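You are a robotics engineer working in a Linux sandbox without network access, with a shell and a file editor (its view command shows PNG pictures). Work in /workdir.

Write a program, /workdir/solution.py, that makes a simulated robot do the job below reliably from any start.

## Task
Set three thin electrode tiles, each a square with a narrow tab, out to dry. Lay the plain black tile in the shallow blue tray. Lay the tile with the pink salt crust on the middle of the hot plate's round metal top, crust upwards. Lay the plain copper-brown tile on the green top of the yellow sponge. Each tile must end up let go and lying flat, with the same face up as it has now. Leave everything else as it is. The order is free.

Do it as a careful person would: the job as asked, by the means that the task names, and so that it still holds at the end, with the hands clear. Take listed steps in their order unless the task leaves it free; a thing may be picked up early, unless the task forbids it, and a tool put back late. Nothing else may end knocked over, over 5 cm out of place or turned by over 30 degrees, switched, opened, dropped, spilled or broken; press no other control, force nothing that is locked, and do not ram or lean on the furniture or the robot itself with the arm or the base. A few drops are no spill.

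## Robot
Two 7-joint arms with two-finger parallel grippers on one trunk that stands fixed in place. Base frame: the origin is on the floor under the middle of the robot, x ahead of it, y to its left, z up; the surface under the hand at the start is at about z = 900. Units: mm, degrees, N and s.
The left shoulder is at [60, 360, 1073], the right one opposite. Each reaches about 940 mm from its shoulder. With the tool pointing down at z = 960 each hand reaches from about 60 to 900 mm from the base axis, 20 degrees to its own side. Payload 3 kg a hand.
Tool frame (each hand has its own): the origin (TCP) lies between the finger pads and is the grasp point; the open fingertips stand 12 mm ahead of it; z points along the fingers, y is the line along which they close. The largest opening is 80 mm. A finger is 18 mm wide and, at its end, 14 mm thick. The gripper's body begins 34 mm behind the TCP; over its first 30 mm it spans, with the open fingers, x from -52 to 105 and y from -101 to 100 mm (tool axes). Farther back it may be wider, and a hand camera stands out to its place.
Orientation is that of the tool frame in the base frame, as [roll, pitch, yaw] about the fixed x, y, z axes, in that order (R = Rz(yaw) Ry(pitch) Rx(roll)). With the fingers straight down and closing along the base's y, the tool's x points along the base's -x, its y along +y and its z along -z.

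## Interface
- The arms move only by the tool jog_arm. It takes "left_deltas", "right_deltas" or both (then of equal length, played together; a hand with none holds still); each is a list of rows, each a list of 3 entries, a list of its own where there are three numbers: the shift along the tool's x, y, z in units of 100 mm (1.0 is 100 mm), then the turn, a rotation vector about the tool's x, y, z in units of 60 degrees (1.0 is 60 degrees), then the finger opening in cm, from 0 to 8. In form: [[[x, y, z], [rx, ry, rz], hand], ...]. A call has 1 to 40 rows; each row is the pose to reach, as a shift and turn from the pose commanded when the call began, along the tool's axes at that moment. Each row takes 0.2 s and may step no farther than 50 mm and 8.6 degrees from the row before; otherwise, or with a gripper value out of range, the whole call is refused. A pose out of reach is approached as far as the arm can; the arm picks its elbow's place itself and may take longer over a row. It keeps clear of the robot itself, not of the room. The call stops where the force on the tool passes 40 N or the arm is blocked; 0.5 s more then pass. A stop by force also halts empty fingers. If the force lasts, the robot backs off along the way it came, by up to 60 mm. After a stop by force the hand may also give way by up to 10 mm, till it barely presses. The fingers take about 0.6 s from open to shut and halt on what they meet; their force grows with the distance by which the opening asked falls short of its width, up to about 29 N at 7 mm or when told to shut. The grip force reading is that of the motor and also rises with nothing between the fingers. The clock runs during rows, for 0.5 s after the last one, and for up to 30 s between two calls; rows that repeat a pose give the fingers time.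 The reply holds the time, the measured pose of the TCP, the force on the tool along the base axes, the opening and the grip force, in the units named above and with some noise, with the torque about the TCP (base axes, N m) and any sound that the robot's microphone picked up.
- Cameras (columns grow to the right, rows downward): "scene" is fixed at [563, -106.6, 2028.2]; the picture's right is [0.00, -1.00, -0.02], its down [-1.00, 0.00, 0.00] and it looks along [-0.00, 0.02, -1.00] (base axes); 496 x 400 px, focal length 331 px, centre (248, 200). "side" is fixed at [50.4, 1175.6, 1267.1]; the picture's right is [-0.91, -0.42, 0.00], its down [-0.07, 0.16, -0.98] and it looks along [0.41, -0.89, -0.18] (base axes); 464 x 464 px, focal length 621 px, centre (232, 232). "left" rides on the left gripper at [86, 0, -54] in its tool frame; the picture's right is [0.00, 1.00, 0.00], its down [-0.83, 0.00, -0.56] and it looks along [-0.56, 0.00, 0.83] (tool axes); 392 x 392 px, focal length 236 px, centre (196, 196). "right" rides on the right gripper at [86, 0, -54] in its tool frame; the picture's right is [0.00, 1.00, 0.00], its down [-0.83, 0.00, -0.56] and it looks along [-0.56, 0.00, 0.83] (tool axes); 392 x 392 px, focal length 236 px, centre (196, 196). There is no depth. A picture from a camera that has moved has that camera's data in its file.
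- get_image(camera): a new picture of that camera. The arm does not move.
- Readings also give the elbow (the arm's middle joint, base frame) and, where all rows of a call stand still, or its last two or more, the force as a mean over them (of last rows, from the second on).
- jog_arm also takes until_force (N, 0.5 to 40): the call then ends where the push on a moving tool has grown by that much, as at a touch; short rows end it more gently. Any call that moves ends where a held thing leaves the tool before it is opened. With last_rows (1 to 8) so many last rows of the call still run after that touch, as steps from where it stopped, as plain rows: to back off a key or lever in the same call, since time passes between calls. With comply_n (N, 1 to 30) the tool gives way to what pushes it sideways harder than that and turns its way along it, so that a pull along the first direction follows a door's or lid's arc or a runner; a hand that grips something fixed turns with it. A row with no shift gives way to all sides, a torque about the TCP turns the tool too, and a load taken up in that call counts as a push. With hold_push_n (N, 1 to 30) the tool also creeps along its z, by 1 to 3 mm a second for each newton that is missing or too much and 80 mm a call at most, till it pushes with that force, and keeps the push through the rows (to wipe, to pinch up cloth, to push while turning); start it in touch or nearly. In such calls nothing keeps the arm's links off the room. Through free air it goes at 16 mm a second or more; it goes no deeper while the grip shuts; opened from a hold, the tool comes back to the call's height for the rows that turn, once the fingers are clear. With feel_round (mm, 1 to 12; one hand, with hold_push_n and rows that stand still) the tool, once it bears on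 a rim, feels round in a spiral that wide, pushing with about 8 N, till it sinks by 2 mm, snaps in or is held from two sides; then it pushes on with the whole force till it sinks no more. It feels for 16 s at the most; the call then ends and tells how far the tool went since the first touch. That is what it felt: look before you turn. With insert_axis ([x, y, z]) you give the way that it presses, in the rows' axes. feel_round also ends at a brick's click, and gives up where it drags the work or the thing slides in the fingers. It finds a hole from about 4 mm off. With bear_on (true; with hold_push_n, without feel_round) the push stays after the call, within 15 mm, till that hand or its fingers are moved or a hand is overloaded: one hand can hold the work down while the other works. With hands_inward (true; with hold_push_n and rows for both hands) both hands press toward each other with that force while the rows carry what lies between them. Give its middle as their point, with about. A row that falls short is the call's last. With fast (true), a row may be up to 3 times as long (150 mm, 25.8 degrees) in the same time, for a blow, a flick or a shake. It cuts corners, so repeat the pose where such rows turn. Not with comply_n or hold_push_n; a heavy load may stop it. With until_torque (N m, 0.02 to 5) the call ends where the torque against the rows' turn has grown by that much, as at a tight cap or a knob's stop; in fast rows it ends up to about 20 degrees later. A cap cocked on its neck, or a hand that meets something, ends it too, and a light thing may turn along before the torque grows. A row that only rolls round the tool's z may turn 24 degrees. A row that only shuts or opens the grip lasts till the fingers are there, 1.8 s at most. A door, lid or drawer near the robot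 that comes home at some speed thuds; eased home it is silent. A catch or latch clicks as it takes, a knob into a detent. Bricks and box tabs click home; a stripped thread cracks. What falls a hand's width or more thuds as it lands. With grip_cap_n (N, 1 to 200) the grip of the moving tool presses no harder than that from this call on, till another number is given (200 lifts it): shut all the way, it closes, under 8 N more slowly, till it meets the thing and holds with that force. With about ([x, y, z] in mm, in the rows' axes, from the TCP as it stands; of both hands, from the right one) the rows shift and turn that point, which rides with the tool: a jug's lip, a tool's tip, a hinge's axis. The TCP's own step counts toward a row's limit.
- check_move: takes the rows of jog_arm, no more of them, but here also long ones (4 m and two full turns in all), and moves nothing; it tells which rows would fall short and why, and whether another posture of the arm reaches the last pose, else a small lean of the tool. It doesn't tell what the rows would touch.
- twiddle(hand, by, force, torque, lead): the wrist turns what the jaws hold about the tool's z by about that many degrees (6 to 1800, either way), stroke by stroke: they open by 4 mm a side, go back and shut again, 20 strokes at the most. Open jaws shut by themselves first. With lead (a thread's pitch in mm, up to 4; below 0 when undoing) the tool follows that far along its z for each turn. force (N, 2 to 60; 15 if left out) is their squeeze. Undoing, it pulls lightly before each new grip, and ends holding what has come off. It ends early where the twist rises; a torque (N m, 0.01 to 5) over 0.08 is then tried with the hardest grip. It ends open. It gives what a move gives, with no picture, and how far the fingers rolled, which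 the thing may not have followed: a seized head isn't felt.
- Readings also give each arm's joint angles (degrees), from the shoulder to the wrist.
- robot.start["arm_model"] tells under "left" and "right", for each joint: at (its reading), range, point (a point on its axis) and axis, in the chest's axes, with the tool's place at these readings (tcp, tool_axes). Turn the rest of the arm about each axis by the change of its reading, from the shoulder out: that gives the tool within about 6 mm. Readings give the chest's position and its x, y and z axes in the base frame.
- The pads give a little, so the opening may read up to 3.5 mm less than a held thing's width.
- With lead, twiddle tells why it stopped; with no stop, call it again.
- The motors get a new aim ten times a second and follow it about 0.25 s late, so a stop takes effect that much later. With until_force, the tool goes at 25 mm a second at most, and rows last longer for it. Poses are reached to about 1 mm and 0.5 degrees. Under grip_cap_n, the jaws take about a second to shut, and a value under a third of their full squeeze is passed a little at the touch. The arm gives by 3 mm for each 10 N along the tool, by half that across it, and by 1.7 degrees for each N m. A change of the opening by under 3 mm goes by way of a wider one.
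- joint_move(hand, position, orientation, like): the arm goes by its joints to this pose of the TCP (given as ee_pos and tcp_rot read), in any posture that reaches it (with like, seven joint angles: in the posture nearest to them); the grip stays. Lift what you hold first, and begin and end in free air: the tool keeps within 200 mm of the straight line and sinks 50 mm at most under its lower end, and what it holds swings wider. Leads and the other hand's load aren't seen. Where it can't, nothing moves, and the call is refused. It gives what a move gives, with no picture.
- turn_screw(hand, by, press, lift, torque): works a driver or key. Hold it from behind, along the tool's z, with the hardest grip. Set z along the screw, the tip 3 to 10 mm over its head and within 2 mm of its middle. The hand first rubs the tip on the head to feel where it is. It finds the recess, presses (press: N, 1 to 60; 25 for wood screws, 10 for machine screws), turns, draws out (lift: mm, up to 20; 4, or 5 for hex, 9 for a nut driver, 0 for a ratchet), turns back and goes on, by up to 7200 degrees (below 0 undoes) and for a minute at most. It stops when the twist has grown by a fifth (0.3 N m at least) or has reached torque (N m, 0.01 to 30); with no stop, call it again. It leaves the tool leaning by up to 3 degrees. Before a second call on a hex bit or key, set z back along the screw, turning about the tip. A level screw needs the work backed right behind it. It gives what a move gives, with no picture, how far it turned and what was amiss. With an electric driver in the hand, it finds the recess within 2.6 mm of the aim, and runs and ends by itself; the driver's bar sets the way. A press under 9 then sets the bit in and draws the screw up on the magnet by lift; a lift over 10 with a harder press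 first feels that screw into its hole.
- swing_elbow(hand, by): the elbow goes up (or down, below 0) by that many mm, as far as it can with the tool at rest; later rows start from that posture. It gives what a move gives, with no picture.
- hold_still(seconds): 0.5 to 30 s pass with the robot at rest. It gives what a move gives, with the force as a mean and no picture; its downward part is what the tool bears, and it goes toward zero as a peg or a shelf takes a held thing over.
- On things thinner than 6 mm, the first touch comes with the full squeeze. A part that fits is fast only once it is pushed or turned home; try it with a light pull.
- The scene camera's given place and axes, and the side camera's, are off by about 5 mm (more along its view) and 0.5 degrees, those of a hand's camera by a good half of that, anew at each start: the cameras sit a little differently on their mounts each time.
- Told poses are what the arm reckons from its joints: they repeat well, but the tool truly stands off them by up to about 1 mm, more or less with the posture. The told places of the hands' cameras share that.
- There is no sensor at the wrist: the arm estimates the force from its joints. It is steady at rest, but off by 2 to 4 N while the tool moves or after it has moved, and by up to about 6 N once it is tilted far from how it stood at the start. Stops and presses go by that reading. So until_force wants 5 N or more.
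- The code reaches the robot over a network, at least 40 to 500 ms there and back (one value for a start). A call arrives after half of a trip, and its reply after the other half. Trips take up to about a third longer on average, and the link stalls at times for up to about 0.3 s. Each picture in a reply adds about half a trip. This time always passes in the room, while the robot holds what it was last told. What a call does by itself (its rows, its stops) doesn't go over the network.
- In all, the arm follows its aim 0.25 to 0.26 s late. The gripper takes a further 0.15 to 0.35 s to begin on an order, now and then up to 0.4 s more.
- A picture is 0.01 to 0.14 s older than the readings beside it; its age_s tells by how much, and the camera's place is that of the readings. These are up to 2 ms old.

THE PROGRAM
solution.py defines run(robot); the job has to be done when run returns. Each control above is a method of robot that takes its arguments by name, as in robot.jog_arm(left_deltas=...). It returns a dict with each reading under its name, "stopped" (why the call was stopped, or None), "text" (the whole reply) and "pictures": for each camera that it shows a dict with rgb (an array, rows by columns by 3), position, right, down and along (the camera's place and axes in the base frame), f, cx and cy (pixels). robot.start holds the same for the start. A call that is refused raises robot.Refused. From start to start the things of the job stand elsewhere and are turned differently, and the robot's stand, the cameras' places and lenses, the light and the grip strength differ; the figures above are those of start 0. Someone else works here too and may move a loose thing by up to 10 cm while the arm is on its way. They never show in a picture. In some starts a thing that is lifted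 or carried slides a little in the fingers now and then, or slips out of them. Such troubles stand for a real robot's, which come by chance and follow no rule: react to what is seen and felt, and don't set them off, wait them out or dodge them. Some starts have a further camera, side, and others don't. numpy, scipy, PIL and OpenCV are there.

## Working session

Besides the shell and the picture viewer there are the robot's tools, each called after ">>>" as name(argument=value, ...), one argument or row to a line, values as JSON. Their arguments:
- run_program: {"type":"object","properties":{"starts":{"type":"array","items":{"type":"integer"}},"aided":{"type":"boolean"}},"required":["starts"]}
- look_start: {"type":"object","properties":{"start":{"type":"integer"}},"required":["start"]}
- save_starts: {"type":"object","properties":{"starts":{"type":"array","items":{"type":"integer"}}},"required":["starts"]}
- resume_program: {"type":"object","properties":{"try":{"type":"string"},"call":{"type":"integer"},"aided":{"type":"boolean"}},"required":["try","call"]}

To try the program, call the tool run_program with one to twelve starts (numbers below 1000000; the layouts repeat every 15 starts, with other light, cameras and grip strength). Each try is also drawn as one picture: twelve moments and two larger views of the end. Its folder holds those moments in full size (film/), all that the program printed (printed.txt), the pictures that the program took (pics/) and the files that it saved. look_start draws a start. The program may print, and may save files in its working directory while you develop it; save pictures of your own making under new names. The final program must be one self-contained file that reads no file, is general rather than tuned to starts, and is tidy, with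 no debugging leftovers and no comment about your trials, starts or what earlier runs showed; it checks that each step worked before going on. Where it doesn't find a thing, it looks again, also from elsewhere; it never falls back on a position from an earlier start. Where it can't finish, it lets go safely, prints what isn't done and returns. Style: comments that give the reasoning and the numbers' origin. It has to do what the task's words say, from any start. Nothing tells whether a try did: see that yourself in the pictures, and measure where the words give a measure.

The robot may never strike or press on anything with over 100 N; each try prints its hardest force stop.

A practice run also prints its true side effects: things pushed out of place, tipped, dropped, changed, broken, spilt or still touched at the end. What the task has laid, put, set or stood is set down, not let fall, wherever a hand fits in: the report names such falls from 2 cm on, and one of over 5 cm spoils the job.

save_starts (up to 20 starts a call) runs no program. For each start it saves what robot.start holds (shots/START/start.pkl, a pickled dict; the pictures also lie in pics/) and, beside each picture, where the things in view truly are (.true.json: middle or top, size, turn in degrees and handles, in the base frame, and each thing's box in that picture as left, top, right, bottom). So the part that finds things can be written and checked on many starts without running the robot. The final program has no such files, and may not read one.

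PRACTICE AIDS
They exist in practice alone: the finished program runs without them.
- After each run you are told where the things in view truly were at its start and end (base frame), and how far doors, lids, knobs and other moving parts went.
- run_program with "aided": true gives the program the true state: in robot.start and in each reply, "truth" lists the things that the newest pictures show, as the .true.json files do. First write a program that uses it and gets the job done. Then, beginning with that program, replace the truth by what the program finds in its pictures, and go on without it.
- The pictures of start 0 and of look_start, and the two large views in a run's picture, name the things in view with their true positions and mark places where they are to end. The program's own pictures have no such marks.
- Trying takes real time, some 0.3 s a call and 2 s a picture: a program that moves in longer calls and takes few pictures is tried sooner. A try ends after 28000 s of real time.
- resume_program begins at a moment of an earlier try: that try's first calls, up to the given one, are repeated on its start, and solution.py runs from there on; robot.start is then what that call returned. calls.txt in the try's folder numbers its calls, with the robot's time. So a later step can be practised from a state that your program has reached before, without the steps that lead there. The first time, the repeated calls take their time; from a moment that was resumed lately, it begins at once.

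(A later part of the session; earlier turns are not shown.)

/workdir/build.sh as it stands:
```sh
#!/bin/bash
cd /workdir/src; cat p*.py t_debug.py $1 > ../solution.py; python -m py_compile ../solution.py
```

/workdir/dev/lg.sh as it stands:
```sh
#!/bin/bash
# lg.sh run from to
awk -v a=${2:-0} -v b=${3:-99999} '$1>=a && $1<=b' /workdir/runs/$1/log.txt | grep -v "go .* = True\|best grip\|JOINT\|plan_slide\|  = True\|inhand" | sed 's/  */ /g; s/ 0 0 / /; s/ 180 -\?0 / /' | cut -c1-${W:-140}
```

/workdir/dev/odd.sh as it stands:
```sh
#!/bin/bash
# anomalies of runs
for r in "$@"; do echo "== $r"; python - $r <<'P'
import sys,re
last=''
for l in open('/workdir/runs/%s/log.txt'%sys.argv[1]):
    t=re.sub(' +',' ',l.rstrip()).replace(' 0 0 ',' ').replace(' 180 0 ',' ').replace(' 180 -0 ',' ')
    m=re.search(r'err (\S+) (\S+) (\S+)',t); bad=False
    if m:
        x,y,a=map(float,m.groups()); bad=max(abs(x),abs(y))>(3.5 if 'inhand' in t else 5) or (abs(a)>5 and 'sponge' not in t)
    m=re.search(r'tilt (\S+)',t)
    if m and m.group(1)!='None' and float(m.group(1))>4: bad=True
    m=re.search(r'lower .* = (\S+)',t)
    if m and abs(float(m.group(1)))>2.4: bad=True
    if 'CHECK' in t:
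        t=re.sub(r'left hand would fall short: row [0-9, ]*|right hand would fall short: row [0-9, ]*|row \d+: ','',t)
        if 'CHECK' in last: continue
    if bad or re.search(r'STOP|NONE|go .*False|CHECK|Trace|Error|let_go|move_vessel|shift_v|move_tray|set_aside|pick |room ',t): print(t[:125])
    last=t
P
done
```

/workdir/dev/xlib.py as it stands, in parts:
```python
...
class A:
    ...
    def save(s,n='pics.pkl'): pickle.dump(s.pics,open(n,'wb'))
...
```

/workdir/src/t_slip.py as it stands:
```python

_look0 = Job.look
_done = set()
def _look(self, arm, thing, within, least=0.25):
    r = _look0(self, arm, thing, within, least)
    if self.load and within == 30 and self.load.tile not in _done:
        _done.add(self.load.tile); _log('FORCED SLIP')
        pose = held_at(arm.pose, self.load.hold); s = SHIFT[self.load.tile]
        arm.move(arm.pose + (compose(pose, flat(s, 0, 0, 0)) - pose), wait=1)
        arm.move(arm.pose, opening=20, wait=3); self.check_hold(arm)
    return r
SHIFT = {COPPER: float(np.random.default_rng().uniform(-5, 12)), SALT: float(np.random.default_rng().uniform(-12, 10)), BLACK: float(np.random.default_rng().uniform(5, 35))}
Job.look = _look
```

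>>> run_program(
  starts=[3,8,12],
  aided=true,
)

```text
start 3: the program ran to its end; ended at 647 s after 342 calls; force stops 0; side effects: none; picture: runs/024_start3/film.png
truly, at the start (base frame, mm): graphite electrode middle [799.0, -18.0, 901.0], turned -173.0 degrees; parts tray middle [433.0, 187.0, 911.0], turned 11.0 degrees; salt-crusted titanium electrode middle [677.0, 138.0, 900.0], turned -98.0 degrees; hot plate top [730.0, 450.0, 980.0], turned -90.0 degrees; copper electrode middle [563.0, -85.0, 900.0], turned -39.0 degrees; sponge middle [479.0, -435.0, 916.0]; white screw cap middle [640.0, -258.0, 971.0], turned -90.0 degrees; red screw cap middle [650.0, -200.0, 971.0], turned -90.0 degrees; meter probe middle [735.0, -274.0, 985.0], turned -90.0 degrees; sample jar middle [640.0, -258.0, 937.0], turned -90.0 degrees; yellow screw cap middle [655.0, -125.0, 971.0], turned -90.0 degrees; red buffer jar middle [650.0, -200.0, 937.0], turned -90.0 degrees; bench scale tare button middle [661.0, 226.0, 919.0], slid to -0.0 (shut 0.0, open 2.0); meter power key middle [695.0, -325.0, 934.0], slid to -0.0 (shut 0.0, open 2.0); yellow buffer jar middle [655.0, -125.0, 937.0], turned -90.0 degrees; heat knob middle [626.0, 410.0, 932.0], turned to 0.0 degrees (shut 0.0, open 270.0)
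truly, at the end (base frame, mm): graphite electrode middle [435.0, 187.0, 905.0], turned 102.0 degrees; parts tray middle [433.0, 187.0, 911.0], turned 11.0 degrees; salt-crusted titanium electrode middle [721.0, 452.0, 980.0], turned -105.0 degrees; hot plate top [730.0, 450.0, 980.0], turned -90.0 degrees; copper electrode middle [476.0, -442.0, 933.0], turned -33.0 degrees; sponge middle [479.0, -435.0, 916.0]; tube clamp lever middle [424.0, -835.0, 1010.0], turned to -0.0 degrees (shut 0.0, open 70.0); green test lead middle [586.0, -717.0, 1095.0]; flow cell middle [451.0, -947.0, 1143.0], turned -90.0 degrees; pump track shoe middle [434.0, -895.0, 995.0], slid to -0.0 (shut 0.0, open 6.0); pump speed knob middle [488.0, -916.0, 1041.0], turned to 135.0 degrees (shut 0.0, open 270.0); pump rotor middle [437.0, -894.0, 962.0], turned to 0.0 degrees (shut 0.0, open 360.0)
truly, parts that move: bench scale tare button slides from 0 (shut) to 2 (open) mm: -0 at the start, -0 to -0 on the way, -0 at the end; meter power key slides from 0 (shut) to 2 (open) mm: -0 at the start, -0 to -0 on the way, -0 at the end; heat knob turns from 0 (shut) to 270 (open) degrees: 0 at the start, 0 to 0 on the way, 0 at the end; bath time knob turns from 0 (shut) to 270 (open) degrees: 0 at the start, 0 to 0 on the way, 0 at the end; bath start key slides from 0 (shut) to 2 (open) mm: -0 at the start, -0 to -0 on the way, -0 at the end; supply power switch turns from -12 (shut) to 12 (open) degrees: -12 at the start, -12 to -12 on the way, -12 at the end; output key slides from 0 (shut) to 2 (open) mm: -0 at the start, -0 to -0 on the way, -0 at the end; current knob turns from 0 (shut) to 270 (open) degrees: 0 at the start, 0 to 0 on the way, 0 at the end

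start 8: the program ran to its end; ended at 920 s after 459 calls; force stops 0; side effects: none; picture: runs/024_start8/film.png
truly, at the start (base frame, mm): graphite electrode middle [733.0, -71.0, 901.0], turned -101.0 degrees; parts tray middle [453.0, 4.0, 911.0], turned -176.0 degrees; salt-crusted titanium electrode middle [577.0, 38.0, 900.0], turned -98.0 degrees; hot plate top [630.0, 350.0, 980.0], turned -90.0 degrees; copper electrode middle [415.0, -180.0, 900.0], turned 29.0 degrees; sponge middle [446.0, -449.0, 916.0]; red screw cap middle [550.0, -300.0, 971.0], turned -90.0 degrees; yellow screw cap middle [555.0, -225.0, 971.0], turned -90.0 degrees; white screw cap middle [540.0, -358.0, 971.0], turned -90.0 degrees; blue bottle cap middle [810.0, 50.0, 1040.0], turned -175.0 degrees; bench scale middle [635.0, 175.0, 909.0], turned -90.0 degrees; bench scale tare button middle [561.0, 126.0, 919.0], slid to -0.0 (shut 0.0, open 2.0); red buffer jar middle [550.0, -300.0, 937.0], turned -90.0 degrees; yellow buffer jar middle [555.0, -225.0, 937.0], turned -90.0 degrees; meter probe middle [635.0, -374.0, 985.0], turned -90.0 degrees; sample jar middle [540.0, -358.0, 937.0], turned -90.0 degrees
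truly, at the end (base frame, mm): graphite electrode middle [450.0, 1.0, 905.0], turned 94.0 degrees; parts tray middle [452.0, 2.0, 911.0], turned -176.0 degrees; salt-crusted titanium electrode middle [622.0, 352.0, 980.0], turned -97.0 degrees; hot plate top [630.0, 350.0, 980.0], turned -90.0 degrees; copper electrode middle [437.0, -442.0, 933.0], turned -124.0 degrees; sponge middle [446.0, -449.0, 916.0]; green test lead middle [486.0, -817.0, 1095.0]; green banana plug middle [577.0, -652.0, 1025.0], turned -90.0 degrees; tube clamp lever middle [324.0, -935.0, 1010.0], turned to -0.0 degrees (shut 0.0, open 70.0); counter zero key middle [550.0, -692.0, 983.0], slid to -0.0 (shut 0.0, open 2.0); yellow banana plug middle [595.0, -690.0, 1025.0], turned -90.0 degrees; current knob middle [541.0, -680.0, 936.0], turned to 0.0 degrees (shut 0.0, open 270.0); bath time knob middle [516.0, 525.0, 926.0], turned to 0.0 degrees (shut 0.0, open 270.0)
truly, parts that move: bench scale tare button slides from 0 (shut) to 2 (open) mm: -0 at the start, -0 to -0 on the way, -0 at the end; heat knob turns from 0 (shut) to 270 (open) degrees: 0 at the start, 0 to 0 on the way, 0 at the end; bath time knob turns from 0 (shut) to 270 (open) degrees: 0 at the start, 0 to 0 on the way, 0 at the end; top bench drawers bench drawer slides from 0 (shut) to 475 (open) mm: 0 at the start, 0 to 0 on the way, 0 at the end; current knob turns from 0 (shut) to 270 (open) degrees: 0 at the start, 0 to 0 on the way, 0 at the end; bath start key slides from 0 (shut) to 2 (open) mm: -0 at the start, -0 to -0 on the way, -0 at the end; calibration key slides from 0 (shut) to 2 (open) mm: -0 at the start, -0 to -0 on the way, -0 at the end; meter power key slides from 0 (shut) to 2 (open) mm: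 -0 at the start, -0 to -0 on the way, -0 at the end

start 12: the program ran to its end; ended at 1032 s after 460 calls; force stops 0; side effects: none; picture: runs/024_start12/film.png
truly, at the start (base frame, mm): graphite electrode middle [784.0, -60.0, 901.0], turned 122.0 degrees; parts tray middle [501.0, 183.0, 911.0], turned 109.0 degrees; salt-crusted titanium electrode middle [627.0, 38.0, 900.0], turned -98.0 degrees; hot plate top [680.0, 350.0, 980.0], turned -90.0 degrees; copper electrode middle [485.0, -281.0, 900.0], turned 150.0 degrees; sponge middle [352.0, -363.0, 916.0]; yellow screw cap middle [605.0, -225.0, 971.0], turned -90.0 degrees; red screw cap middle [600.0, -300.0, 971.0], turned -90.0 degrees; meter probe middle [685.0, -374.0, 985.0], turned -90.0 degrees; white screw cap middle [590.0, -358.0, 971.0], turned -90.0 degrees; heat knob middle [576.0, 310.0, 932.0], turned to 0.0 degrees (shut 0.0, open 270.0); yellow buffer jar middle [605.0, -225.0, 937.0], turned -90.0 degrees; hot plate middle [673.0, 350.0, 940.0], turned -90.0 degrees; red buffer jar middle [600.0, -300.0, 937.0], turned -90.0 degrees; bench scale middle [685.0, 175.0, 909.0], turned -90.0 degrees; bench scale tare button middle [611.0, 126.0, 919.0], slid to -0.0 (shut 0.0, open 2.0)
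truly, at the end (base frame, mm): graphite electrode middle [507.0, 259.0, 905.0], turned 18.0 degrees; parts tray middle [506.0, 258.0, 911.0], turned 108.0 degrees; salt-crusted titanium electrode middle [673.0, 352.0, 980.0], turned -90.0 degrees; hot plate top [680.0, 350.0, 980.0], turned -90.0 degrees; copper electrode middle [359.0, -360.0, 933.0], turned 110.0 degrees; sponge middle [352.0, -363.0, 916.0]; green test lead middle [536.0, -817.0, 1095.0]; green crocodile clip middle [438.0, -1004.0, 1187.0], turned -90.0 degrees; tube clamp lever middle [374.0, -935.0, 1010.0], turned to -0.0 degrees (shut 0.0, open 70.0); green banana plug middle [627.0, -652.0, 1025.0], turned -90.0 degrees
truly, parts that move: heat knob turns from 0 (shut) to 270 (open) degrees: 0 at the start, 0 to 0 on the way, 0 at the end; bench scale tare button slides from 0 (shut) to 2 (open) mm: -0 at the start, -0 to -0 on the way, -0 at the end; bath time knob turns from 0 (shut) to 270 (open) degrees: 0 at the start, 0 to 0 on the way, 0 at the end; top bench drawers bench drawer slides from 0 (shut) to 475 (open) mm: 0 at the start, 0 to 0 on the way, 0 at the end; bath start key slides from 0 (shut) to 2 (open) mm: -0 at the start, -0 to -0 on the way, -0 at the end; calibration key slides from 0 (shut) to 2 (open) mm: -0 at the start, -0 to -0 on the way, -0 at the end; meter power key slides from 0 (shut) to 2 (open) mm: -0 at the start, -0 to -0 on the way, -0 at the end; current knob turns from 0 (shut) to 270 (open) degrees: 0 at the start, 0 to 0 on the way, 0 at the end
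```

```bash
cd /workdir && W=130 dev/lg.sh 024_start12 150 1100 | grep -v "find \(salt\|copper\)" | head -120
```

```text
 209 room 304 1058 ['[893 -531 999 0]26', '[907 -80 974 0 0 0]27']
 209 fetch copper
 209 bring_to_edge copper r
 209 slide copper slide(r 24 to [328 -93 901 176] hold [0 0 12 113])
 253 lower r [477 -297 913 173] 5 = 0.70 touch
 265 pick r copper grip10/6 [56 -0 5 0]
 281 lower r [271 -89 906 175] 0 = -0.10 None
 288 CORRUPT [409 -422 932 124]
 288 lay r
 294 find sponge 1 #57 0.00 NONE
 298 find sponge 1 #58 0.11 NONE
 301 find sponge 1 #59 0.78 0.90 [352 -362 932 110] err 0.2 0.6 19.8 z916.0
 306 find sponge 1 #60 1.18 0.99 [352 -362 932 110] err 0.1 0.7 19.6 z916.0
 314 lower r [396 -347 945 380] = -0.30 None
 314 release r
 318 locate copper
 334 fetch salt
 334 bring_to_edge salt l
 334 slide salt slide(l 21 to [328 49 901 178] hold [-0 0 12 -117])
 367 lower l [645 36 913 55] 5 = 0.60 touch
 375 locate salt
 399 slide salt slide(l 26 to [328 43 901 176] hold [0 -0 12 33])
 421 lower l [501 43 913 209] 5 = 0.30 touch
 426 slide salt slide(l 27 to [328 43 901 179] hold [0 -0 12 26])
 444 lower l [409 42 913 205] 5 = 0.30 touch
 452 slide salt slide(l 28 to [328 42 901 181] hold [-0 -0 12 -79])
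 473 lower l [334 40 913 101] 5 = 0.30 touch
 481 pick l salt grip10/6 [56 -0 5 0]
 497 lower l [272 42 906 181] 0 = 0.30 None
 504 lay l
 512 find hot 1 #83 0.61 0.72 [680 353 980 0] 
 518 lower l [634 352 993 180] = -0.42 None
 518 release l
 522 locate salt
 543 fetch black
 543 pick r black grip62/0 [-0 -0 11 180 -18 0]
 564 find black 1 #87 1.10 0.96 [768 -70 903 32] err 0.2 -0.0 0.1 z901.0
 572 lower r [768 -70 914 180 -18 32] 4 = 0.77 touch
 580 set_aside r
 592 lower r [492 19 915 180 -18 360] = 0.37 None
 592 release r
 595 locate black
 623 find black 3 #90 0.80 0.98/0.99 [491 21 903 -0] err -0.4 1.5 -0.1 z901.0
 623 fetch black
 623 pick l black grip10/0 [52 -0 9 0]
 628 find black 1 #91 1.17 0.82 [492 21 903 -0] err 0.6 1.1 -0.1 z901.0
 634 lower l [544 21 912 -0] 4 = 0.40 touch
 641 CORRUPT [560 144 921 124]
 641 lay l
 641 set_aside l
 648 lower l [531 19 913 0] = 0.10 None
 648 release l
 652 locate black
 668 find black 3 #94 0.79 0.99/0.97 [478 20 903 0] err -0.1 1.3 0.4 z901.0
 668 locate blue
 690 find blue 3 #97 0.84 0.86 [501 184 921 109] err -0.1 1.3 -0.1 z911.0
 690 fetch black
 690 pick l black grip10/0 [52 -0 9 0]
 704 find black 1 #98 1.17 0.99 [478 20 903 0] err -0.4 1.1 0.4 z901.0
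 712 lower l [530 20 912 0] 4 = 0.40 touch
 718 lay l
 725 find blue 1 #99 0.29 0.89 [528 248 921 19] err 22.0 -9.6 -89.3 z911.0
 729 find blue 1 #100 0.63 1.00 [506 259 921 108] err -0.1 1.5 0.3 z911.0
 732 find blue 1 #101 0.62 0.93 [507 259 921 109] err 0.6 1.4 0.7 z911.0
 732 set_aside l
 743 lower l [501 143 913 70] = -0.42 None
 743 release l
 747 locate black
 772 find black 3 #104 0.77 1.00/0.98 [483 97 903 70] err -0.0 1.6 -0.1 z901.0
 772 locate blue
 788 find blue 3 #107 0.85 0.88 [507 259 921 109] err 0.6 1.4 0.8 z911.0
 788 fetch black
 788 pick r black grip10/0 [52 -0 9 0]
 809 find black 1 #108 0.12 NONE
 809 locate black
 846 find black 3 #111 0.77 0.99/0.99 [483 97 903 70] err -0.2 1.8 -0.0 z901.0
 874 lower r [500 146 912 70] 4 = 0.80 touch
 881 lay r
 889 find blue 1 #112 0.89 1.00 [507 257 921 108] err 0.8 -0.8 0.2 z911.0
 894 lower r [518 225 917 288] = -0.22 None
 894 release r
 898 locate black
 934 find black 3 #115 0.63 0.82/0.87 [500 278 907 289] err -0.9 1.1 0.6 z905.0
 934 look_again copper
 934 locate copper
 969 look_again salt
 969 locate salt
1002 look_again black
1002 locate black
1022 find black 3 #124 0.53 0.82/0.89 [500 278 907 289] err -1.0 0.9 0.9 z905.0
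1032 END
```

```bash
cd /workdir && dev/odd.sh 024_start3 024_start8 | grep -v "pick \|room " | head -30; ./build.sh t_slip.py
```

```text
== 024_start3
 247 find sponge 1 #56 0.06 NONE
 250 find sponge 1 #57 0.43 0.84 [484 -427 932 56] err 4.7 8.4 -34.3 z916.0
 252 find sponge 1 #58 0.44 0.85 [488 -420 932 56] err 9.0 15.0 -34.3 z916.0
 471 set_aside l
 516 find blue 1 #87 0.21 NONE
 519 find blue 1 #88 0.34 0.00 NONE
== 024_start8
 309 move_tray 160 20
 390 find salt 1 #73 0.09 NONE
 437 find salt 1 #80 0.08 NONE
 593 find blue 1 #96 0.03 NONE
 602 inhand err 3.8 0.9 -0.3 z933.0 exp z935.1 tilt 4 gap 9.0
 608 lower l [420 3 917 185] = 14.77 touch
 610 set_aside l
 671 STOP stopped in row 3 (left hand): the held thing left the tool; the commanded pose is now the
 685 inhand err -4.1 -0.0 -0.2 z933.0 exp z935.6 tilt 3 gap 9.0
 690 lower l [486 8 917 5] = 15.80 touch
 692 set_aside l
```

>>> run_program(
  starts=[2,7,13],
  aided=true,
)

```text
start 2: the program ran to its end; ended at 1174 s after 524 calls; force stops 1, the hardest at 40 N; side effects: crusted electrode was dropped, not set down; salt-crusted titanium electrode was let fall 3 cm into its place; picture: runs/025_start2/film.png
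truly, at the start (base frame, mm): graphite electrode middle [772.0, 45.0, 901.0], turned 92.0 degrees; parts tray middle [434.0, 264.0, 911.0], turned -116.0 degrees; salt-crusted titanium electrode middle [627.0, 137.0, 900.0], turned -98.0 degrees; hot plate top [680.0, 450.0, 980.0], turned -90.0 degrees; copper electrode middle [415.0, -92.0, 900.0], turned -23.0 degrees; sponge middle [409.0, -379.0, 916.0]; yellow screw cap middle [605.0, -125.0, 971.0], turned -90.0 degrees; red screw cap middle [600.0, -200.0, 971.0], turned -90.0 degrees; white screw cap middle [590.0, -258.0, 971.0], turned -90.0 degrees; yellow buffer jar middle [605.0, -125.0, 937.0], turned -90.0 degrees; red buffer jar middle [600.0, -200.0, 937.0], turned -90.0 degrees; heat knob middle [576.0, 410.0, 932.0], turned to 0.0 degrees (shut 0.0, open 270.0); meter probe middle [685.0, -274.0, 985.0], turned -90.0 degrees; thumb nut middle [595.0, -30.0, 933.0], turned -90.0 degrees; sample jar middle [590.0, -258.0, 937.0], turned -90.0 degrees; hot plate middle [673.0, 450.0, 940.0], turned -90.0 degrees
truly, at the end (base frame, mm): graphite electrode middle [423.0, 240.0, 917.0], turned 154.0 degrees; parts tray middle [434.0, 264.0, 911.0], turned -116.0 degrees; salt-crusted titanium electrode middle [791.0, 386.0, 900.0], turned -56.0 degrees; hot plate top [680.0, 450.0, 980.0], turned -90.0 degrees; copper electrode middle [365.0, -403.0, 929.0], turned 119.0 degrees; sponge middle [410.0, -379.0, 916.0]; green test lead middle [536.0, -717.0, 1095.0]; tube clamp lever middle [374.0, -835.0, 1010.0], turned to -0.0 degrees (shut 0.0, open 70.0); flow cell middle [400.0, -947.0, 1143.0], turned -90.0 degrees; pump track shoe middle [384.0, -895.0, 995.0], slid to -0.0 (shut 0.0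, open 6.0); pump speed knob middle [438.0, -916.0, 1041.0], turned to 135.0 degrees (shut 0.0, open 270.0); pump rotor middle [387.0, -894.0, 962.0], turned to 0.0 degrees (shut 0.0, open 360.0); peristaltic pump middle [464.0, -870.0, 982.0], turned -73.0 degrees
truly, parts that move: heat knob turns from 0 (shut) to 270 (open) degrees: 0 at the start, 0 to 0 on the way, 0 at the end; bench scale tare button slides from 0 (shut) to 2 (open) mm: -0 at the start, -0 to -0 on the way, -0 at the end; bath time knob turns from 0 (shut) to 270 (open) degrees: 0 at the start, 0 to 0 on the way, 0 at the end; bath start key slides from 0 (shut) to 2 (open) mm: -0 at the start, -0 to -0 on the way, -0 at the end; current knob turns from 0 (shut) to 270 (open) degrees: 0 at the start, 0 to 0 on the way, 0 at the end; calibration key slides from 0 (shut) to 2 (open) mm: -0 at the start, -0 to -0 on the way, -0 at the end; meter power key slides from 0 (shut) to 2 (open) mm: -0 at the start, -0 to -0 on the way, -0 at the end; supply power switch turns from -12 (shut) to 12 (open) degrees: -12 at the start, -12 to -12 on the way, -12 at the end
Not done: laying the copper tile on the sponge; it could not be slid to the bench's edge.
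Not done: laying the salt tile on the hot plate; it could not be slid to the bench's edge.
Not done: laying the black tile on the blue tray; there is no room for the hand round it.

start 7: the program ran to its end; ended at 766 s after 360 calls; force stops 0; side effects: none; picture: runs/025_start7/film.png
truly, at the start (base frame, mm): graphite electrode middle [697.0, -127.0, 901.0], turned 152.0 degrees; parts tray middle [366.0, 57.0, 911.0], turned 47.0 degrees; salt-crusted titanium electrode middle [627.0, 137.0, 900.0], turned -98.0 degrees; hot plate top [680.0, 450.0, 980.0], turned -90.0 degrees; copper electrode middle [502.0, 6.0, 900.0], turned -108.0 degrees; sponge middle [400.0, -427.0, 916.0]; meter probe middle [685.0, -274.0, 985.0], turned -90.0 degrees; white screw cap middle [590.0, -258.0, 971.0], turned -90.0 degrees; red screw cap middle [600.0, -200.0, 971.0], turned -90.0 degrees; yellow screw cap middle [605.0, -125.0, 971.0], turned -90.0 degrees; sample jar middle [590.0, -258.0, 937.0], turned -90.0 degrees; red buffer jar middle [600.0, -200.0, 937.0], turned -90.0 degrees; meter power key middle [645.0, -325.0, 934.0], slid to -0.0 (shut 0.0, open 2.0); acidity meter middle [685.0, -330.0, 940.0], turned -90.0 degrees; heat knob middle [576.0, 410.0, 932.0], turned to 0.0 degrees (shut 0.0, open 270.0); calibration key middle [645.0, -375.0, 934.0], slid to -0.0 (shut 0.0, open 2.0)
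truly, at the end (base frame, mm): graphite electrode middle [351.0, 39.0, 917.0], turned 138.0 degrees; parts tray middle [366.0, 57.0, 911.0], turned 47.0 degrees; salt-crusted titanium electrode middle [723.0, 435.0, 981.0], turned -105.0 degrees; hot plate top [680.0, 450.0, 980.0], turned -90.0 degrees; copper electrode middle [373.0, -384.0, 924.0], turned 30.0 degrees; sponge middle [403.0, -435.0, 916.0]; green test lead middle [536.0, -717.0, 1095.0]; tube clamp lever middle [374.0, -835.0, 1010.0], turned to -0.0 degrees (shut 0.0, open 70.0); flow cell middle [400.0, -947.0, 1143.0], turned -90.0 degrees; pump track shoe middle [384.0, -895.0, 995.0], slid to -0.0 (shut 0.0, open 6.0); pump speed knob middle [438.0, -916.0, 1041.0], turned to 135.0 degrees (shut 0.0, open 270.0); pump rotor middle [387.0, -894.0, 962.0], turned to 0.0 degrees (shut 0.0, open 360.0); peristaltic pump middle [464.0, -870.0, 982.0], turned -73.0 degrees; yellow test lead middle [589.0, -877.0, 1087.0]
truly, parts that move: meter power key slides from 0 (shut) to 2 (open) mm: -0 at the start, -0 to -0 on the way, -0 at the end; heat knob turns from 0 (shut) to 270 (open) degrees: 0 at the start, 0 to 0 on the way, 0 at the end; calibration key slides from 0 (shut) to 2 (open) mm: -0 at the start, -0 to -0 on the way, -0 at the end; bench scale tare button slides from 0 (shut) to 2 (open) mm: -0 at the start, -0 to -0 on the way, -0 at the end; bath time knob turns from 0 (shut) to 270 (open) degrees: 0 at the start, 0 to 0 on the way, 0 at the end; bath start key slides from 0 (shut) to 2 (open) mm: -0 at the start, -0 to -0 on the way, -0 at the end; supply power switch turns from -12 (shut) to 12 (open) degrees: -12 at the start, -12 to -12 on the way, -12 at the end; counter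 zero key slides from 0 (shut) to 2 (open) mm: -0 at the start, -0 to -0 on the way, -0 at the end
Not done: laying the copper tile on the sponge; it could not be slid to the bench's edge.
Not done: laying the salt tile on the hot plate; there is no room for the hand round it.
Not done: laying the black tile on the blue tray; there is no room for the hand round it.

start 13: the program ran to its end; ended at 1193 s after 620 calls; force stops 0; side effects: none; picture: runs/025_start13/film.png
truly, at the start (base frame, mm): graphite electrode middle [796.0, -10.0, 901.0], turned -14.0 degrees; parts tray middle [496.0, 54.0, 911.0], turned -167.0 degrees; salt-crusted titanium electrode middle [627.0, 87.0, 900.0], turned -98.0 degrees; hot plate top [680.0, 400.0, 980.0], turned -90.0 degrees; copper electrode middle [517.0, -200.0, 900.0], turned -157.0 degrees; sponge middle [523.0, -425.0, 916.0]; yellow screw cap middle [605.0, -175.0, 971.0], turned -90.0 degrees; red screw cap middle [600.0, -250.0, 971.0], turned -90.0 degrees; white screw cap middle [590.0, -308.0, 971.0], turned -90.0 degrees; bench scale tare button middle [611.0, 176.0, 919.0], slid to -0.0 (shut 0.0, open 2.0); yellow buffer jar middle [605.0, -175.0, 937.0], turned -90.0 degrees; red buffer jar middle [600.0, -250.0, 937.0], turned -90.0 degrees; heat knob middle [576.0, 360.0, 932.0], turned to 0.0 degrees (shut 0.0, open 270.0); thumb nut middle [595.0, -80.0, 933.0], turned -90.0 degrees; sample jar middle [590.0, -308.0, 937.0], turned -90.0 degrees; bench scale middle [685.0, 225.0, 909.0], turned -90.0 degrees
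truly, at the end (base frame, mm): graphite electrode middle [534.0, 64.0, 924.0], turned -77.0 degrees; parts tray middle [495.0, 54.0, 911.0], turned -166.0 degrees; salt-crusted titanium electrode middle [715.0, 394.0, 980.0], turned -99.0 degrees; hot plate top [680.0, 400.0, 980.0], turned -90.0 degrees; copper electrode middle [559.0, -390.0, 929.0], turned -47.0 degrees; sponge middle [523.0, -425.0, 916.0]; green test lead middle [536.0, -767.0, 1095.0]; tube clamp lever middle [374.0, -885.0, 1010.0], turned to -0.0 degrees (shut 0.0, open 70.0); flow cell middle [400.0, -997.0, 1143.0], turned -90.0 degrees; pump speed knob middle [438.0, -966.0, 1041.0], turned to 135.0 degrees (shut 0.0, open 270.0); green banana plug middle [627.0, -602.0, 1025.0], turned -90.0 degrees
truly, parts that move: bench scale tare button slides from 0 (shut) to 2 (open) mm: -0 at the start, -0 to -0 on the way, -0 at the end; heat knob turns from 0 (shut) to 270 (open) degrees: 0 at the start, 0 to 0 on the way, 0 at the end; bath time knob turns from 0 (shut) to 270 (open) degrees: 0 at the start, 0 to 0 on the way, 0 at the end; bath start key slides from 0 (shut) to 2 (open) mm: -0 at the start, -0 to -0 on the way, -0 at the end; current knob turns from 0 (shut) to 270 (open) degrees: 0 at the start, 0 to 0 on the way, 0 at the end; calibration key slides from 0 (shut) to 2 (open) mm: -0 at the start, -0 to -0 on the way, -0 at the end; meter power key slides from 0 (shut) to 2 (open) mm: -0 at the start, -0 to -0 on the way, -0 at the end; supply power switch turns from -12 (shut) to 12 (open) degrees: -12 at the start, -12 to -12 on the way, -12 at the end
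Not done: laying the copper tile on the sponge; it could not be slid to the bench's edge.
Not done: laying the salt tile on the hot plate; there is no room for the hand round it.
Not done: laying the black tile on the blue tray; there is no room for the hand round it.
```

```bash
cd /workdir && for r in 025_start2 025_start7; do echo == $r; W=125 dev/lg.sh $r 250 1300 | grep -A9 "FORCED" | grep -v "^--"| head -44; done
```

```text
== 025_start2
 327 FORCED SLIP
 331 release r
 334 locate copper
 347 find copper 3 #60 0.18 NONE
 380 find copper 6 #66 0.34 0.53/0.60 [357 -408 901 27] err 7.9 4.4 -2.0 z929.0
 380 fetch copper
 380 bring_to_edge copper r
 380 let_go 
 416 fetch salt
 416 bring_to_edge salt l
 760 FORCED SLIP
 763 release l
 767 locate salt
 787 find salt 3 #106 0.44 0.61/0.64 [807 394 901 124] err 0.2 -2.0 -89.9 z900.0
 787 fetch salt
 787 bring_to_edge salt l
 787 let_go 
 812 fetch black
 812 pick l black grip62/0 [-0 0 10 180 -6 180]
 821 find black 1 #107 1.05 1.00 [754 42 903 2] err 0.4 -2.7 0.4 z901.0
 934 FORCED SLIP
 937 release l
 941 locate black
 955 find black 3 #119 0.29 NONE
 979 find black 6 #125 0.36 0.56/0.57 [397 189 903 65] err -0.4 1.3 0.7 z919.0
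 979 fetch black
 979 pick l black grip62/0 [-16 0 9 180]
1001 find black 1 #126 0.63 0.65 [401 186 903 60] err 4.0 -1.2 -4.3 z919.0
1001 locate black
1019 find black 3 #129 0.35 0.62/0.65 [398 188 903 65] err 1.5 0.2 0.7 z919.0
== 025_start7
 316 FORCED SLIP
 319 release r
 322 locate copper
 338 find copper 3 #64 0.30 0.69/0.72 [368 -378 901 300] err 4.2 -9.7 -0.4 z929.0
 338 fetch copper
 338 bring_to_edge copper r
 338 slide copper slide(l 2 to [328 -131 901 179] hold [-0 0 12 -176])
 383 find copper 1 #65 0.58 0.60 [366 -378 901 296] err 2.2 -9.7 -3.9 z929.0
 387 lower l [366 -378 913 120] 5 = 19.20 touch
 388 find copper 1 #66 0.57 0.53 [369 -372 901 301] err 4.9 -4.2 1.2 z924.0
 561 FORCED SLIP
 564 release l
 567 locate salt
 585 find salt 3 #89 0.61 0.72/0.75 [742 431 981 165] err 1.0 0.7 0.1 z981.0
 585 fetch salt
 585 let_go 
 591 fetch black
 591 pick l black grip10/0 [52 0 10 180 -8 180]
 603 find black 1 #90 1.15 0.97 [690 -143 903 62] err 1.2 0.1 0.4 z901.0
 609 lower l [714 -97 913 180 -8 242] 4 = -0.16 touch
 692 FORCED SLIP
 695 release l
 698 locate black
 719 find black 3 #98 0.32 0.63/0.62 [338 36 907 39] err -0.3 10.5 -8.7 z917.0
 719 fetch black
 719 let_go 
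 725 fetch copper
 725 bring_to_edge copper r
 725 let_go 
 748 fetch salt
```

```bash
cd /workdir/dev && cat looks.py; cat > /tmp/v1.py <<'E'
import sys,os; sys.path.insert(0,'/workdir/dev')
from plib import *
rows=[]
for a in ['025_start2','025_start7','025_start13']:
    P=pickle.load(open(f'/workdir/runs/{a}/looks.pkl','rb')); row=[]
    for name in ('copper tile','salt tile','black tile'):
        e=[p for p in P if p[1]==name and len(p[2])>=2][-1]
        t=e[5]; c=np.array(t['centre'],float)
        for v in e[2][:2]:
            q=v[1]@np.r_[c,1]; u,w=(q[:2]/q[2]).astype(int); im=np.pad(v[0],((130,130),(130,130),(0,0)))[w:w+260,u:u+260]; row.append(im)
        print(a,name,{k:t[k] for k in t if k in('centre','yaw','tilt')})
    rows.append(np.hstack(row))
save(np.vstack(rows))
E
python /tmp/v1.py
```

```text
from load import *
N={t.name:t for t in S.THINGS}
def entries(run):
    for n,name,vs,g,r,t in pickle.load(open(f'/workdir/runs/{run}/looks.pkl','rb')):
        V=[]
        for rgb,m,c,p,l,grey in vs:
            v=S.View.__new__(S.View); v.rgb,v.matrix,v.clear,v.position,v.lens,v.grey=rgb,m,c,p,l,grey; V.append(v)
        th=N[name]; tp=None
        if t:
            tp=true_pose({t['name']:t},th)
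            if th in S.TILES: tp[2]=t['centre'][2]+th.height/2
        yield n,th,V,S.Grid(*g[:4]),g[4],g[5],r,tp
def prep(V):
    for v in V: v.edges=S.edges(v)
    return V
def err(th,r,tp): return None if r is None else round(float(S.shift_between(r,tp,th.period)),1)
025_start2 copper tile {'centre': [365.0, -403.0, 929.0], 'yaw': 119.0, 'tilt': 35}
025_start2 salt tile {'centre': [791.0, 386.0, 900.0], 'yaw': -56.0, 'tilt': 0}
025_start2 black tile {'centre': [423.0, 240.0, 917.0], 'yaw': 154.0, 'tilt': 14}
025_start7 copper tile {'centre': [373.0, -384.0, 929.0], 'yaw': 30.0, 'tilt': 36}
025_start7 salt tile {'centre': [723.0, 435.0, 981.0], 'yaw': -105.0, 'tilt': 1}
025_start7 black tile {'centre': [351.0, 39.0, 917.0], 'yaw': 138.0, 'tilt': 13}
025_start13 copper tile {'centre': [559.0, -390.0, 929.0], 'yaw': -47.0, 'tilt': 36}
025_start13 salt tile {'centre': [715.0, 394.0, 980.0], 'yaw': -99.0, 'tilt': 0}
025_start13 black tile {'centre': [534.0, 64.0, 924.0], 'yaw': -77.0, 'tilt': 0}
```

View /tmp/a.png

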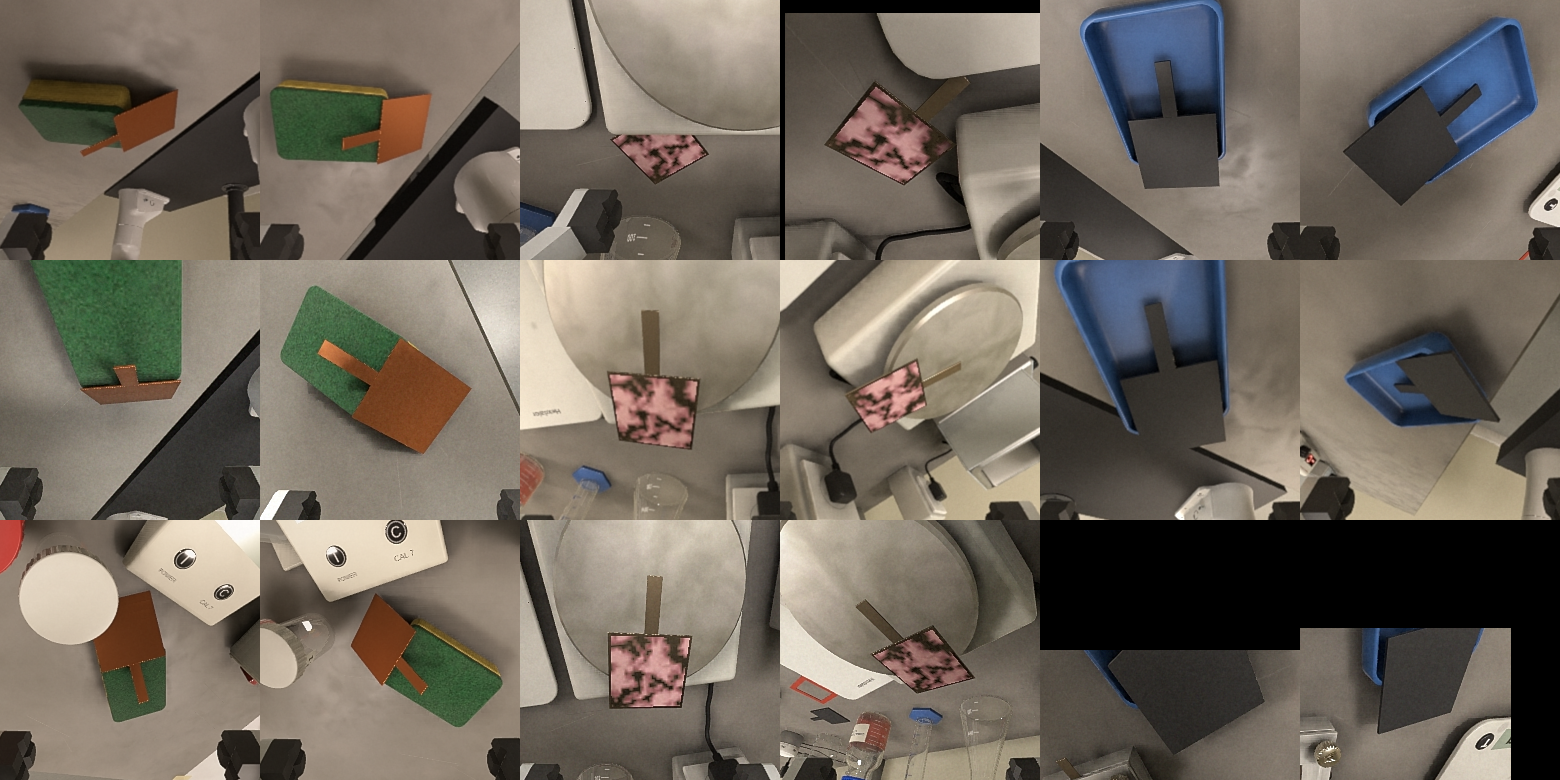

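```bash
cd /workdir && for f in runs/02[0-4]*/log.txt; do n=$(grep -c "left the tool" $f); m=$(grep -c "inhand" $f); [ $n -gt 0 ] && { echo "== $f"; grep -B4 -A3 "left the tool" $f | grep -v "best grip\|JOINT\|CHECK" | sed 's/  */ /g' | cut -c1-100; }; done | head -90; echo; grep -h inhand runs/02[0-4]*/log.txt | awk '{for(i=1;i<=NF;i++) if($i=="err"){x=$(i+1);y=$(i+2);a=$(i+3)}; if (x*x+y*y>6||a*a>6) print $0}' | sed 's/  */ /g'; grep -h inhand runs/02[0-4]*/log.txt | wc -l; ls -d runs/02[0-4]*/log.txt | wc -l
```

```text
== runs/020_start31/log.txt
1262 lay r
1264 go r [296 213 947 180 0 156] = True q4 110
1264 inhand err -1.1 0.8 0.1 z937.0 exp z936.8 tilt 0 gap 8.8
1264 find blue 1 #143 0.52 1.00 [279 221 921 0 0 156] err -1.3 0.8 -0.6 z911.0
1269 STOP stopped in row 7 (right hand): the held thing left the tool; the commanded pose is now the
1272 locate black
1283 go r [260 -640 1280 180 0 180] = True q4 119
== runs/020_start36/log.txt
 804 find salt 1 #93 0.54 0.88 [226 -116 901 0 0 176] err -0.0 -1.8 -0.3 z900.0
 810 lower l [171 -112 906 180 0 176] 0 = 0.10 None
 817 = True 
 817 lay l
 821 STOP stopped in row 18 (left hand): the held thing left the tool; the commanded pose is now the
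 824 locate salt
 828 go l [483 54 1006 181 11 175] = True q4 136
 832 go l [514 100 1000 197 23 113] = True q4 131
== runs/020_start44/log.txt
 339 find copper 1 #64 0.72 0.99 [234 -16 901 0 0 193] err 1.0 -2.1 0.0 z900.0
 346 lower l [179 -29 906 180 0 193] 0 = 0.40 None
 353 = True 
 353 lay l
 356 STOP stopped in row 11 (left hand): the held thing left the tool; the commanded pose is now the
 359 locate copper
 367 go l [260 640 1280 180 0 180] = True q4 115
--
 849 find salt 1 #118 0.52 0.76 [229 40 901 0 0 176] err 1.0 -1.8 0.0 z900.0
 855 lower l [174 44 906 180 0 176] 0 = -0.30 None
 862 = True 
 862 lay l
 866 STOP stopped in row 17 (left hand): the held thing left the tool; the commanded pose is now the
 869 locate salt
 872 go l [424 203 1006 172 7 170] = True q4 155
 878 go l [460 279 1009 198 24 103] = True q4 142
== runs/024_start8/log.txt
 656 pick l black grip10/0 [52 -0 9 180 -0 0]
 660 go l [401 96 942 180 0 241] = True q4 149
 660 find black 1 #106 1.16 1.00 [427 143 903 0 0 241] err 1.9 3.9 0.3 z901.0
 668 lower l [402 97 912 180 0 241] 4 = 0.50 touch
 671 STOP stopped in row 3 (left hand): the held thing left the tool; the commanded pose is now the 
 673 = True 
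 673 lay l
 685 go l [436 5 947 180 0 4] = True q4 133

 315 inhand err 1.4 -3.7 0.2 z1028.0 exp z1027.4 tilt 1 gap 9.1
 296 inhand err 1.5 -2.0 0.3 z953.0 exp z953.2 tilt 0 gap 9.0
 582 inhand err 0.7 2.9 -0.3 z936.0 exp z936.1 tilt 0 gap 9.0
 420 inhand err -2.6 0.7 -0.5 z1002.0 exp z1001.7 tilt 0 gap 9.0
 545 inhand err -3.2 0.1 -0.1 z936.0 exp z935.6 tilt 0 gap 9.0
 253 inhand err -4.2 1.0 0.1 z1031.0 exp z1030.8 tilt 0 gap 8.7
 338 inhand err 0.8 -2.7 0.1 z953.0 exp z953.1 tilt 0 gap 9.0
 531 inhand err 3.0 1.2 -0.2 z997.0 exp z1000.6 tilt 6 gap 9.0
1250 inhand err 3.6 -2.3 0.8 z937.0 exp z936.3 tilt 0 gap 9.0
 282 inhand err -3.2 -0.0 -0.2 z1030.0 exp z1029.9 tilt 0 gap 8.7
 285 inhand err -3.0 0.9 -0.2 z1140.0 exp z1139.9 tilt 0 gap 8.7
 289 inhand err -3.2 1.8 0.2 z952.0 exp z952.4 tilt 0 gap 8.7
 593 inhand err 3.1 2.2 -0.7 z935.0 exp z934.3 tilt 0 gap 9.0
 595 inhand err 3.0 2.5 -0.8 z1014.0 exp z1013.2 tilt 0 gap 9.0
 598 inhand err 2.8 2.4 -0.7 z1123.0 exp z1122.2 tilt 0 gap 9.0
 602 inhand err 3.8 0.9 -0.3 z933.0 exp z935.1 tilt 4 gap 9.0
 685 inhand err -4.1 -0.0 -0.2 z933.0 exp z935.6 tilt 3 gap 9.0
 778 inhand err 2.9 0.3 0.0 z936.0 exp z936.4 tilt 0 gap 8.7
82
30
```

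```bash
cd /workdir && W=120 dev/lg.sh 024_start8 560 800; grep inhand runs/024_start8/log.txt
```

```text
 577 find black 1 #95 1.12 0.97 [755 -73 903 169] err 3.6 1.4 -0.1 z901.0
 583 lower l [704 -63 912 169] 4 = 1.10 touch
 589 CORRUPT [460 127 921 19]
 589 lay l
 593 find blue 1 #96 0.03 NONE
 595 find blue 1 #97 0.45 1.00 [454 6 921 4] err 1.0 3.4 0.3 z911.0
 598 find blue 1 #98 0.78 1.00 [453 5 921 5] err 0.0 1.6 0.6 z911.0
 602 find blue 1 #99 0.85 0.68 [453 6 921 4] err -0.2 2.7 0.3 z911.0
 608 lower l [420 3 917 185] = 14.77 touch
 610 set_aside l
 618 lower l [401 97 913 241] = 1.47 None
 618 release l
 621 locate black
 636 find black 3 #102 0.78 0.93/1.00 [426 142 903 241] err 0.9 2.7 0.4 z901.0
 636 locate blue
 656 find blue 3 #105 0.85 0.79 [453 5 921 4] err 0.7 3.4 0.1 z911.0
 656 fetch black
 656 pick l black grip10/0 [52 -0 9 0]
 660 find black 1 #106 1.16 1.00 [427 143 903 241] err 1.9 3.9 0.3 z901.0
 668 lower l [402 97 912 241] 4 = 0.50 touch
 671 STOP stopped in row 3 (left hand): the held thing left the tool; the commanded pose is now the 
 673 lay l
 685 find blue 1 #107 0.89 0.87 [452 4 921 5] err 0.4 2.1 1.3 z911.0
 690 lower l [486 8 917 5] = 15.80 touch
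 692 set_aside l
 700 lower l [460 102 913 -50] = 1.70 touch
 700 release l
 703 locate black
 717 find black 3 #110 0.77 0.93/0.97 [429 139 903 311] err -0.3 1.6 0.6 z901.0
 717 locate blue
 739 find blue 3 #113 0.85 0.86 [454 4 921 4] err 1.8 1.6 0.4 z911.0
 739 fetch black
 739 pick r black grip10/0 [52 -0 9 0]
 763 find black 1 #114 1.12 0.79 [431 135 903 310] err 2.3 -2.6 0.2 z901.0
 769 lower r [465 95 912 -50] 4 = 0.60 touch
 775 lay r
 778 find blue 1 #115 0.83 0.81 [453 2 921 4] err 1.4 0.3 0.1 z911.0
 784 lower r [487 5 917 364] = 0.50 None
 784 release r
 788 locate black
 282    inhand err -3.2 -0.0 -0.2 z1030.0 exp z1029.9 tilt 0 gap 8.7
 285    inhand err -3.0 0.9 -0.2 z1140.0 exp z1139.9 tilt 0 gap 8.7
 289    inhand err -3.2 1.8 0.2 z952.0 exp z952.4 tilt 0 gap 8.7
 494    inhand err 1.1 0.3 -0.0 z1002.0 exp z1001.9 tilt 0 gap 9.0
 593    inhand err 3.1 2.2 -0.7 z935.0 exp z934.3 tilt 0 gap 9.0
 595    inhand err 3.0 2.5 -0.8 z1014.0 exp z1013.2 tilt 0 gap 9.0
 598    inhand err 2.8 2.4 -0.7 z1123.0 exp z1122.2 tilt 0 gap 9.0
 602    inhand err 3.8 0.9 -0.3 z933.0 exp z935.1 tilt 4 gap 9.0
 685    inhand err -4.1 -0.0 -0.2 z933.0 exp z935.6 tilt 3 gap 9.0
 778    inhand err 2.9 0.3 0.0 z936.0 exp z936.4 tilt 0 gap 8.7
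```

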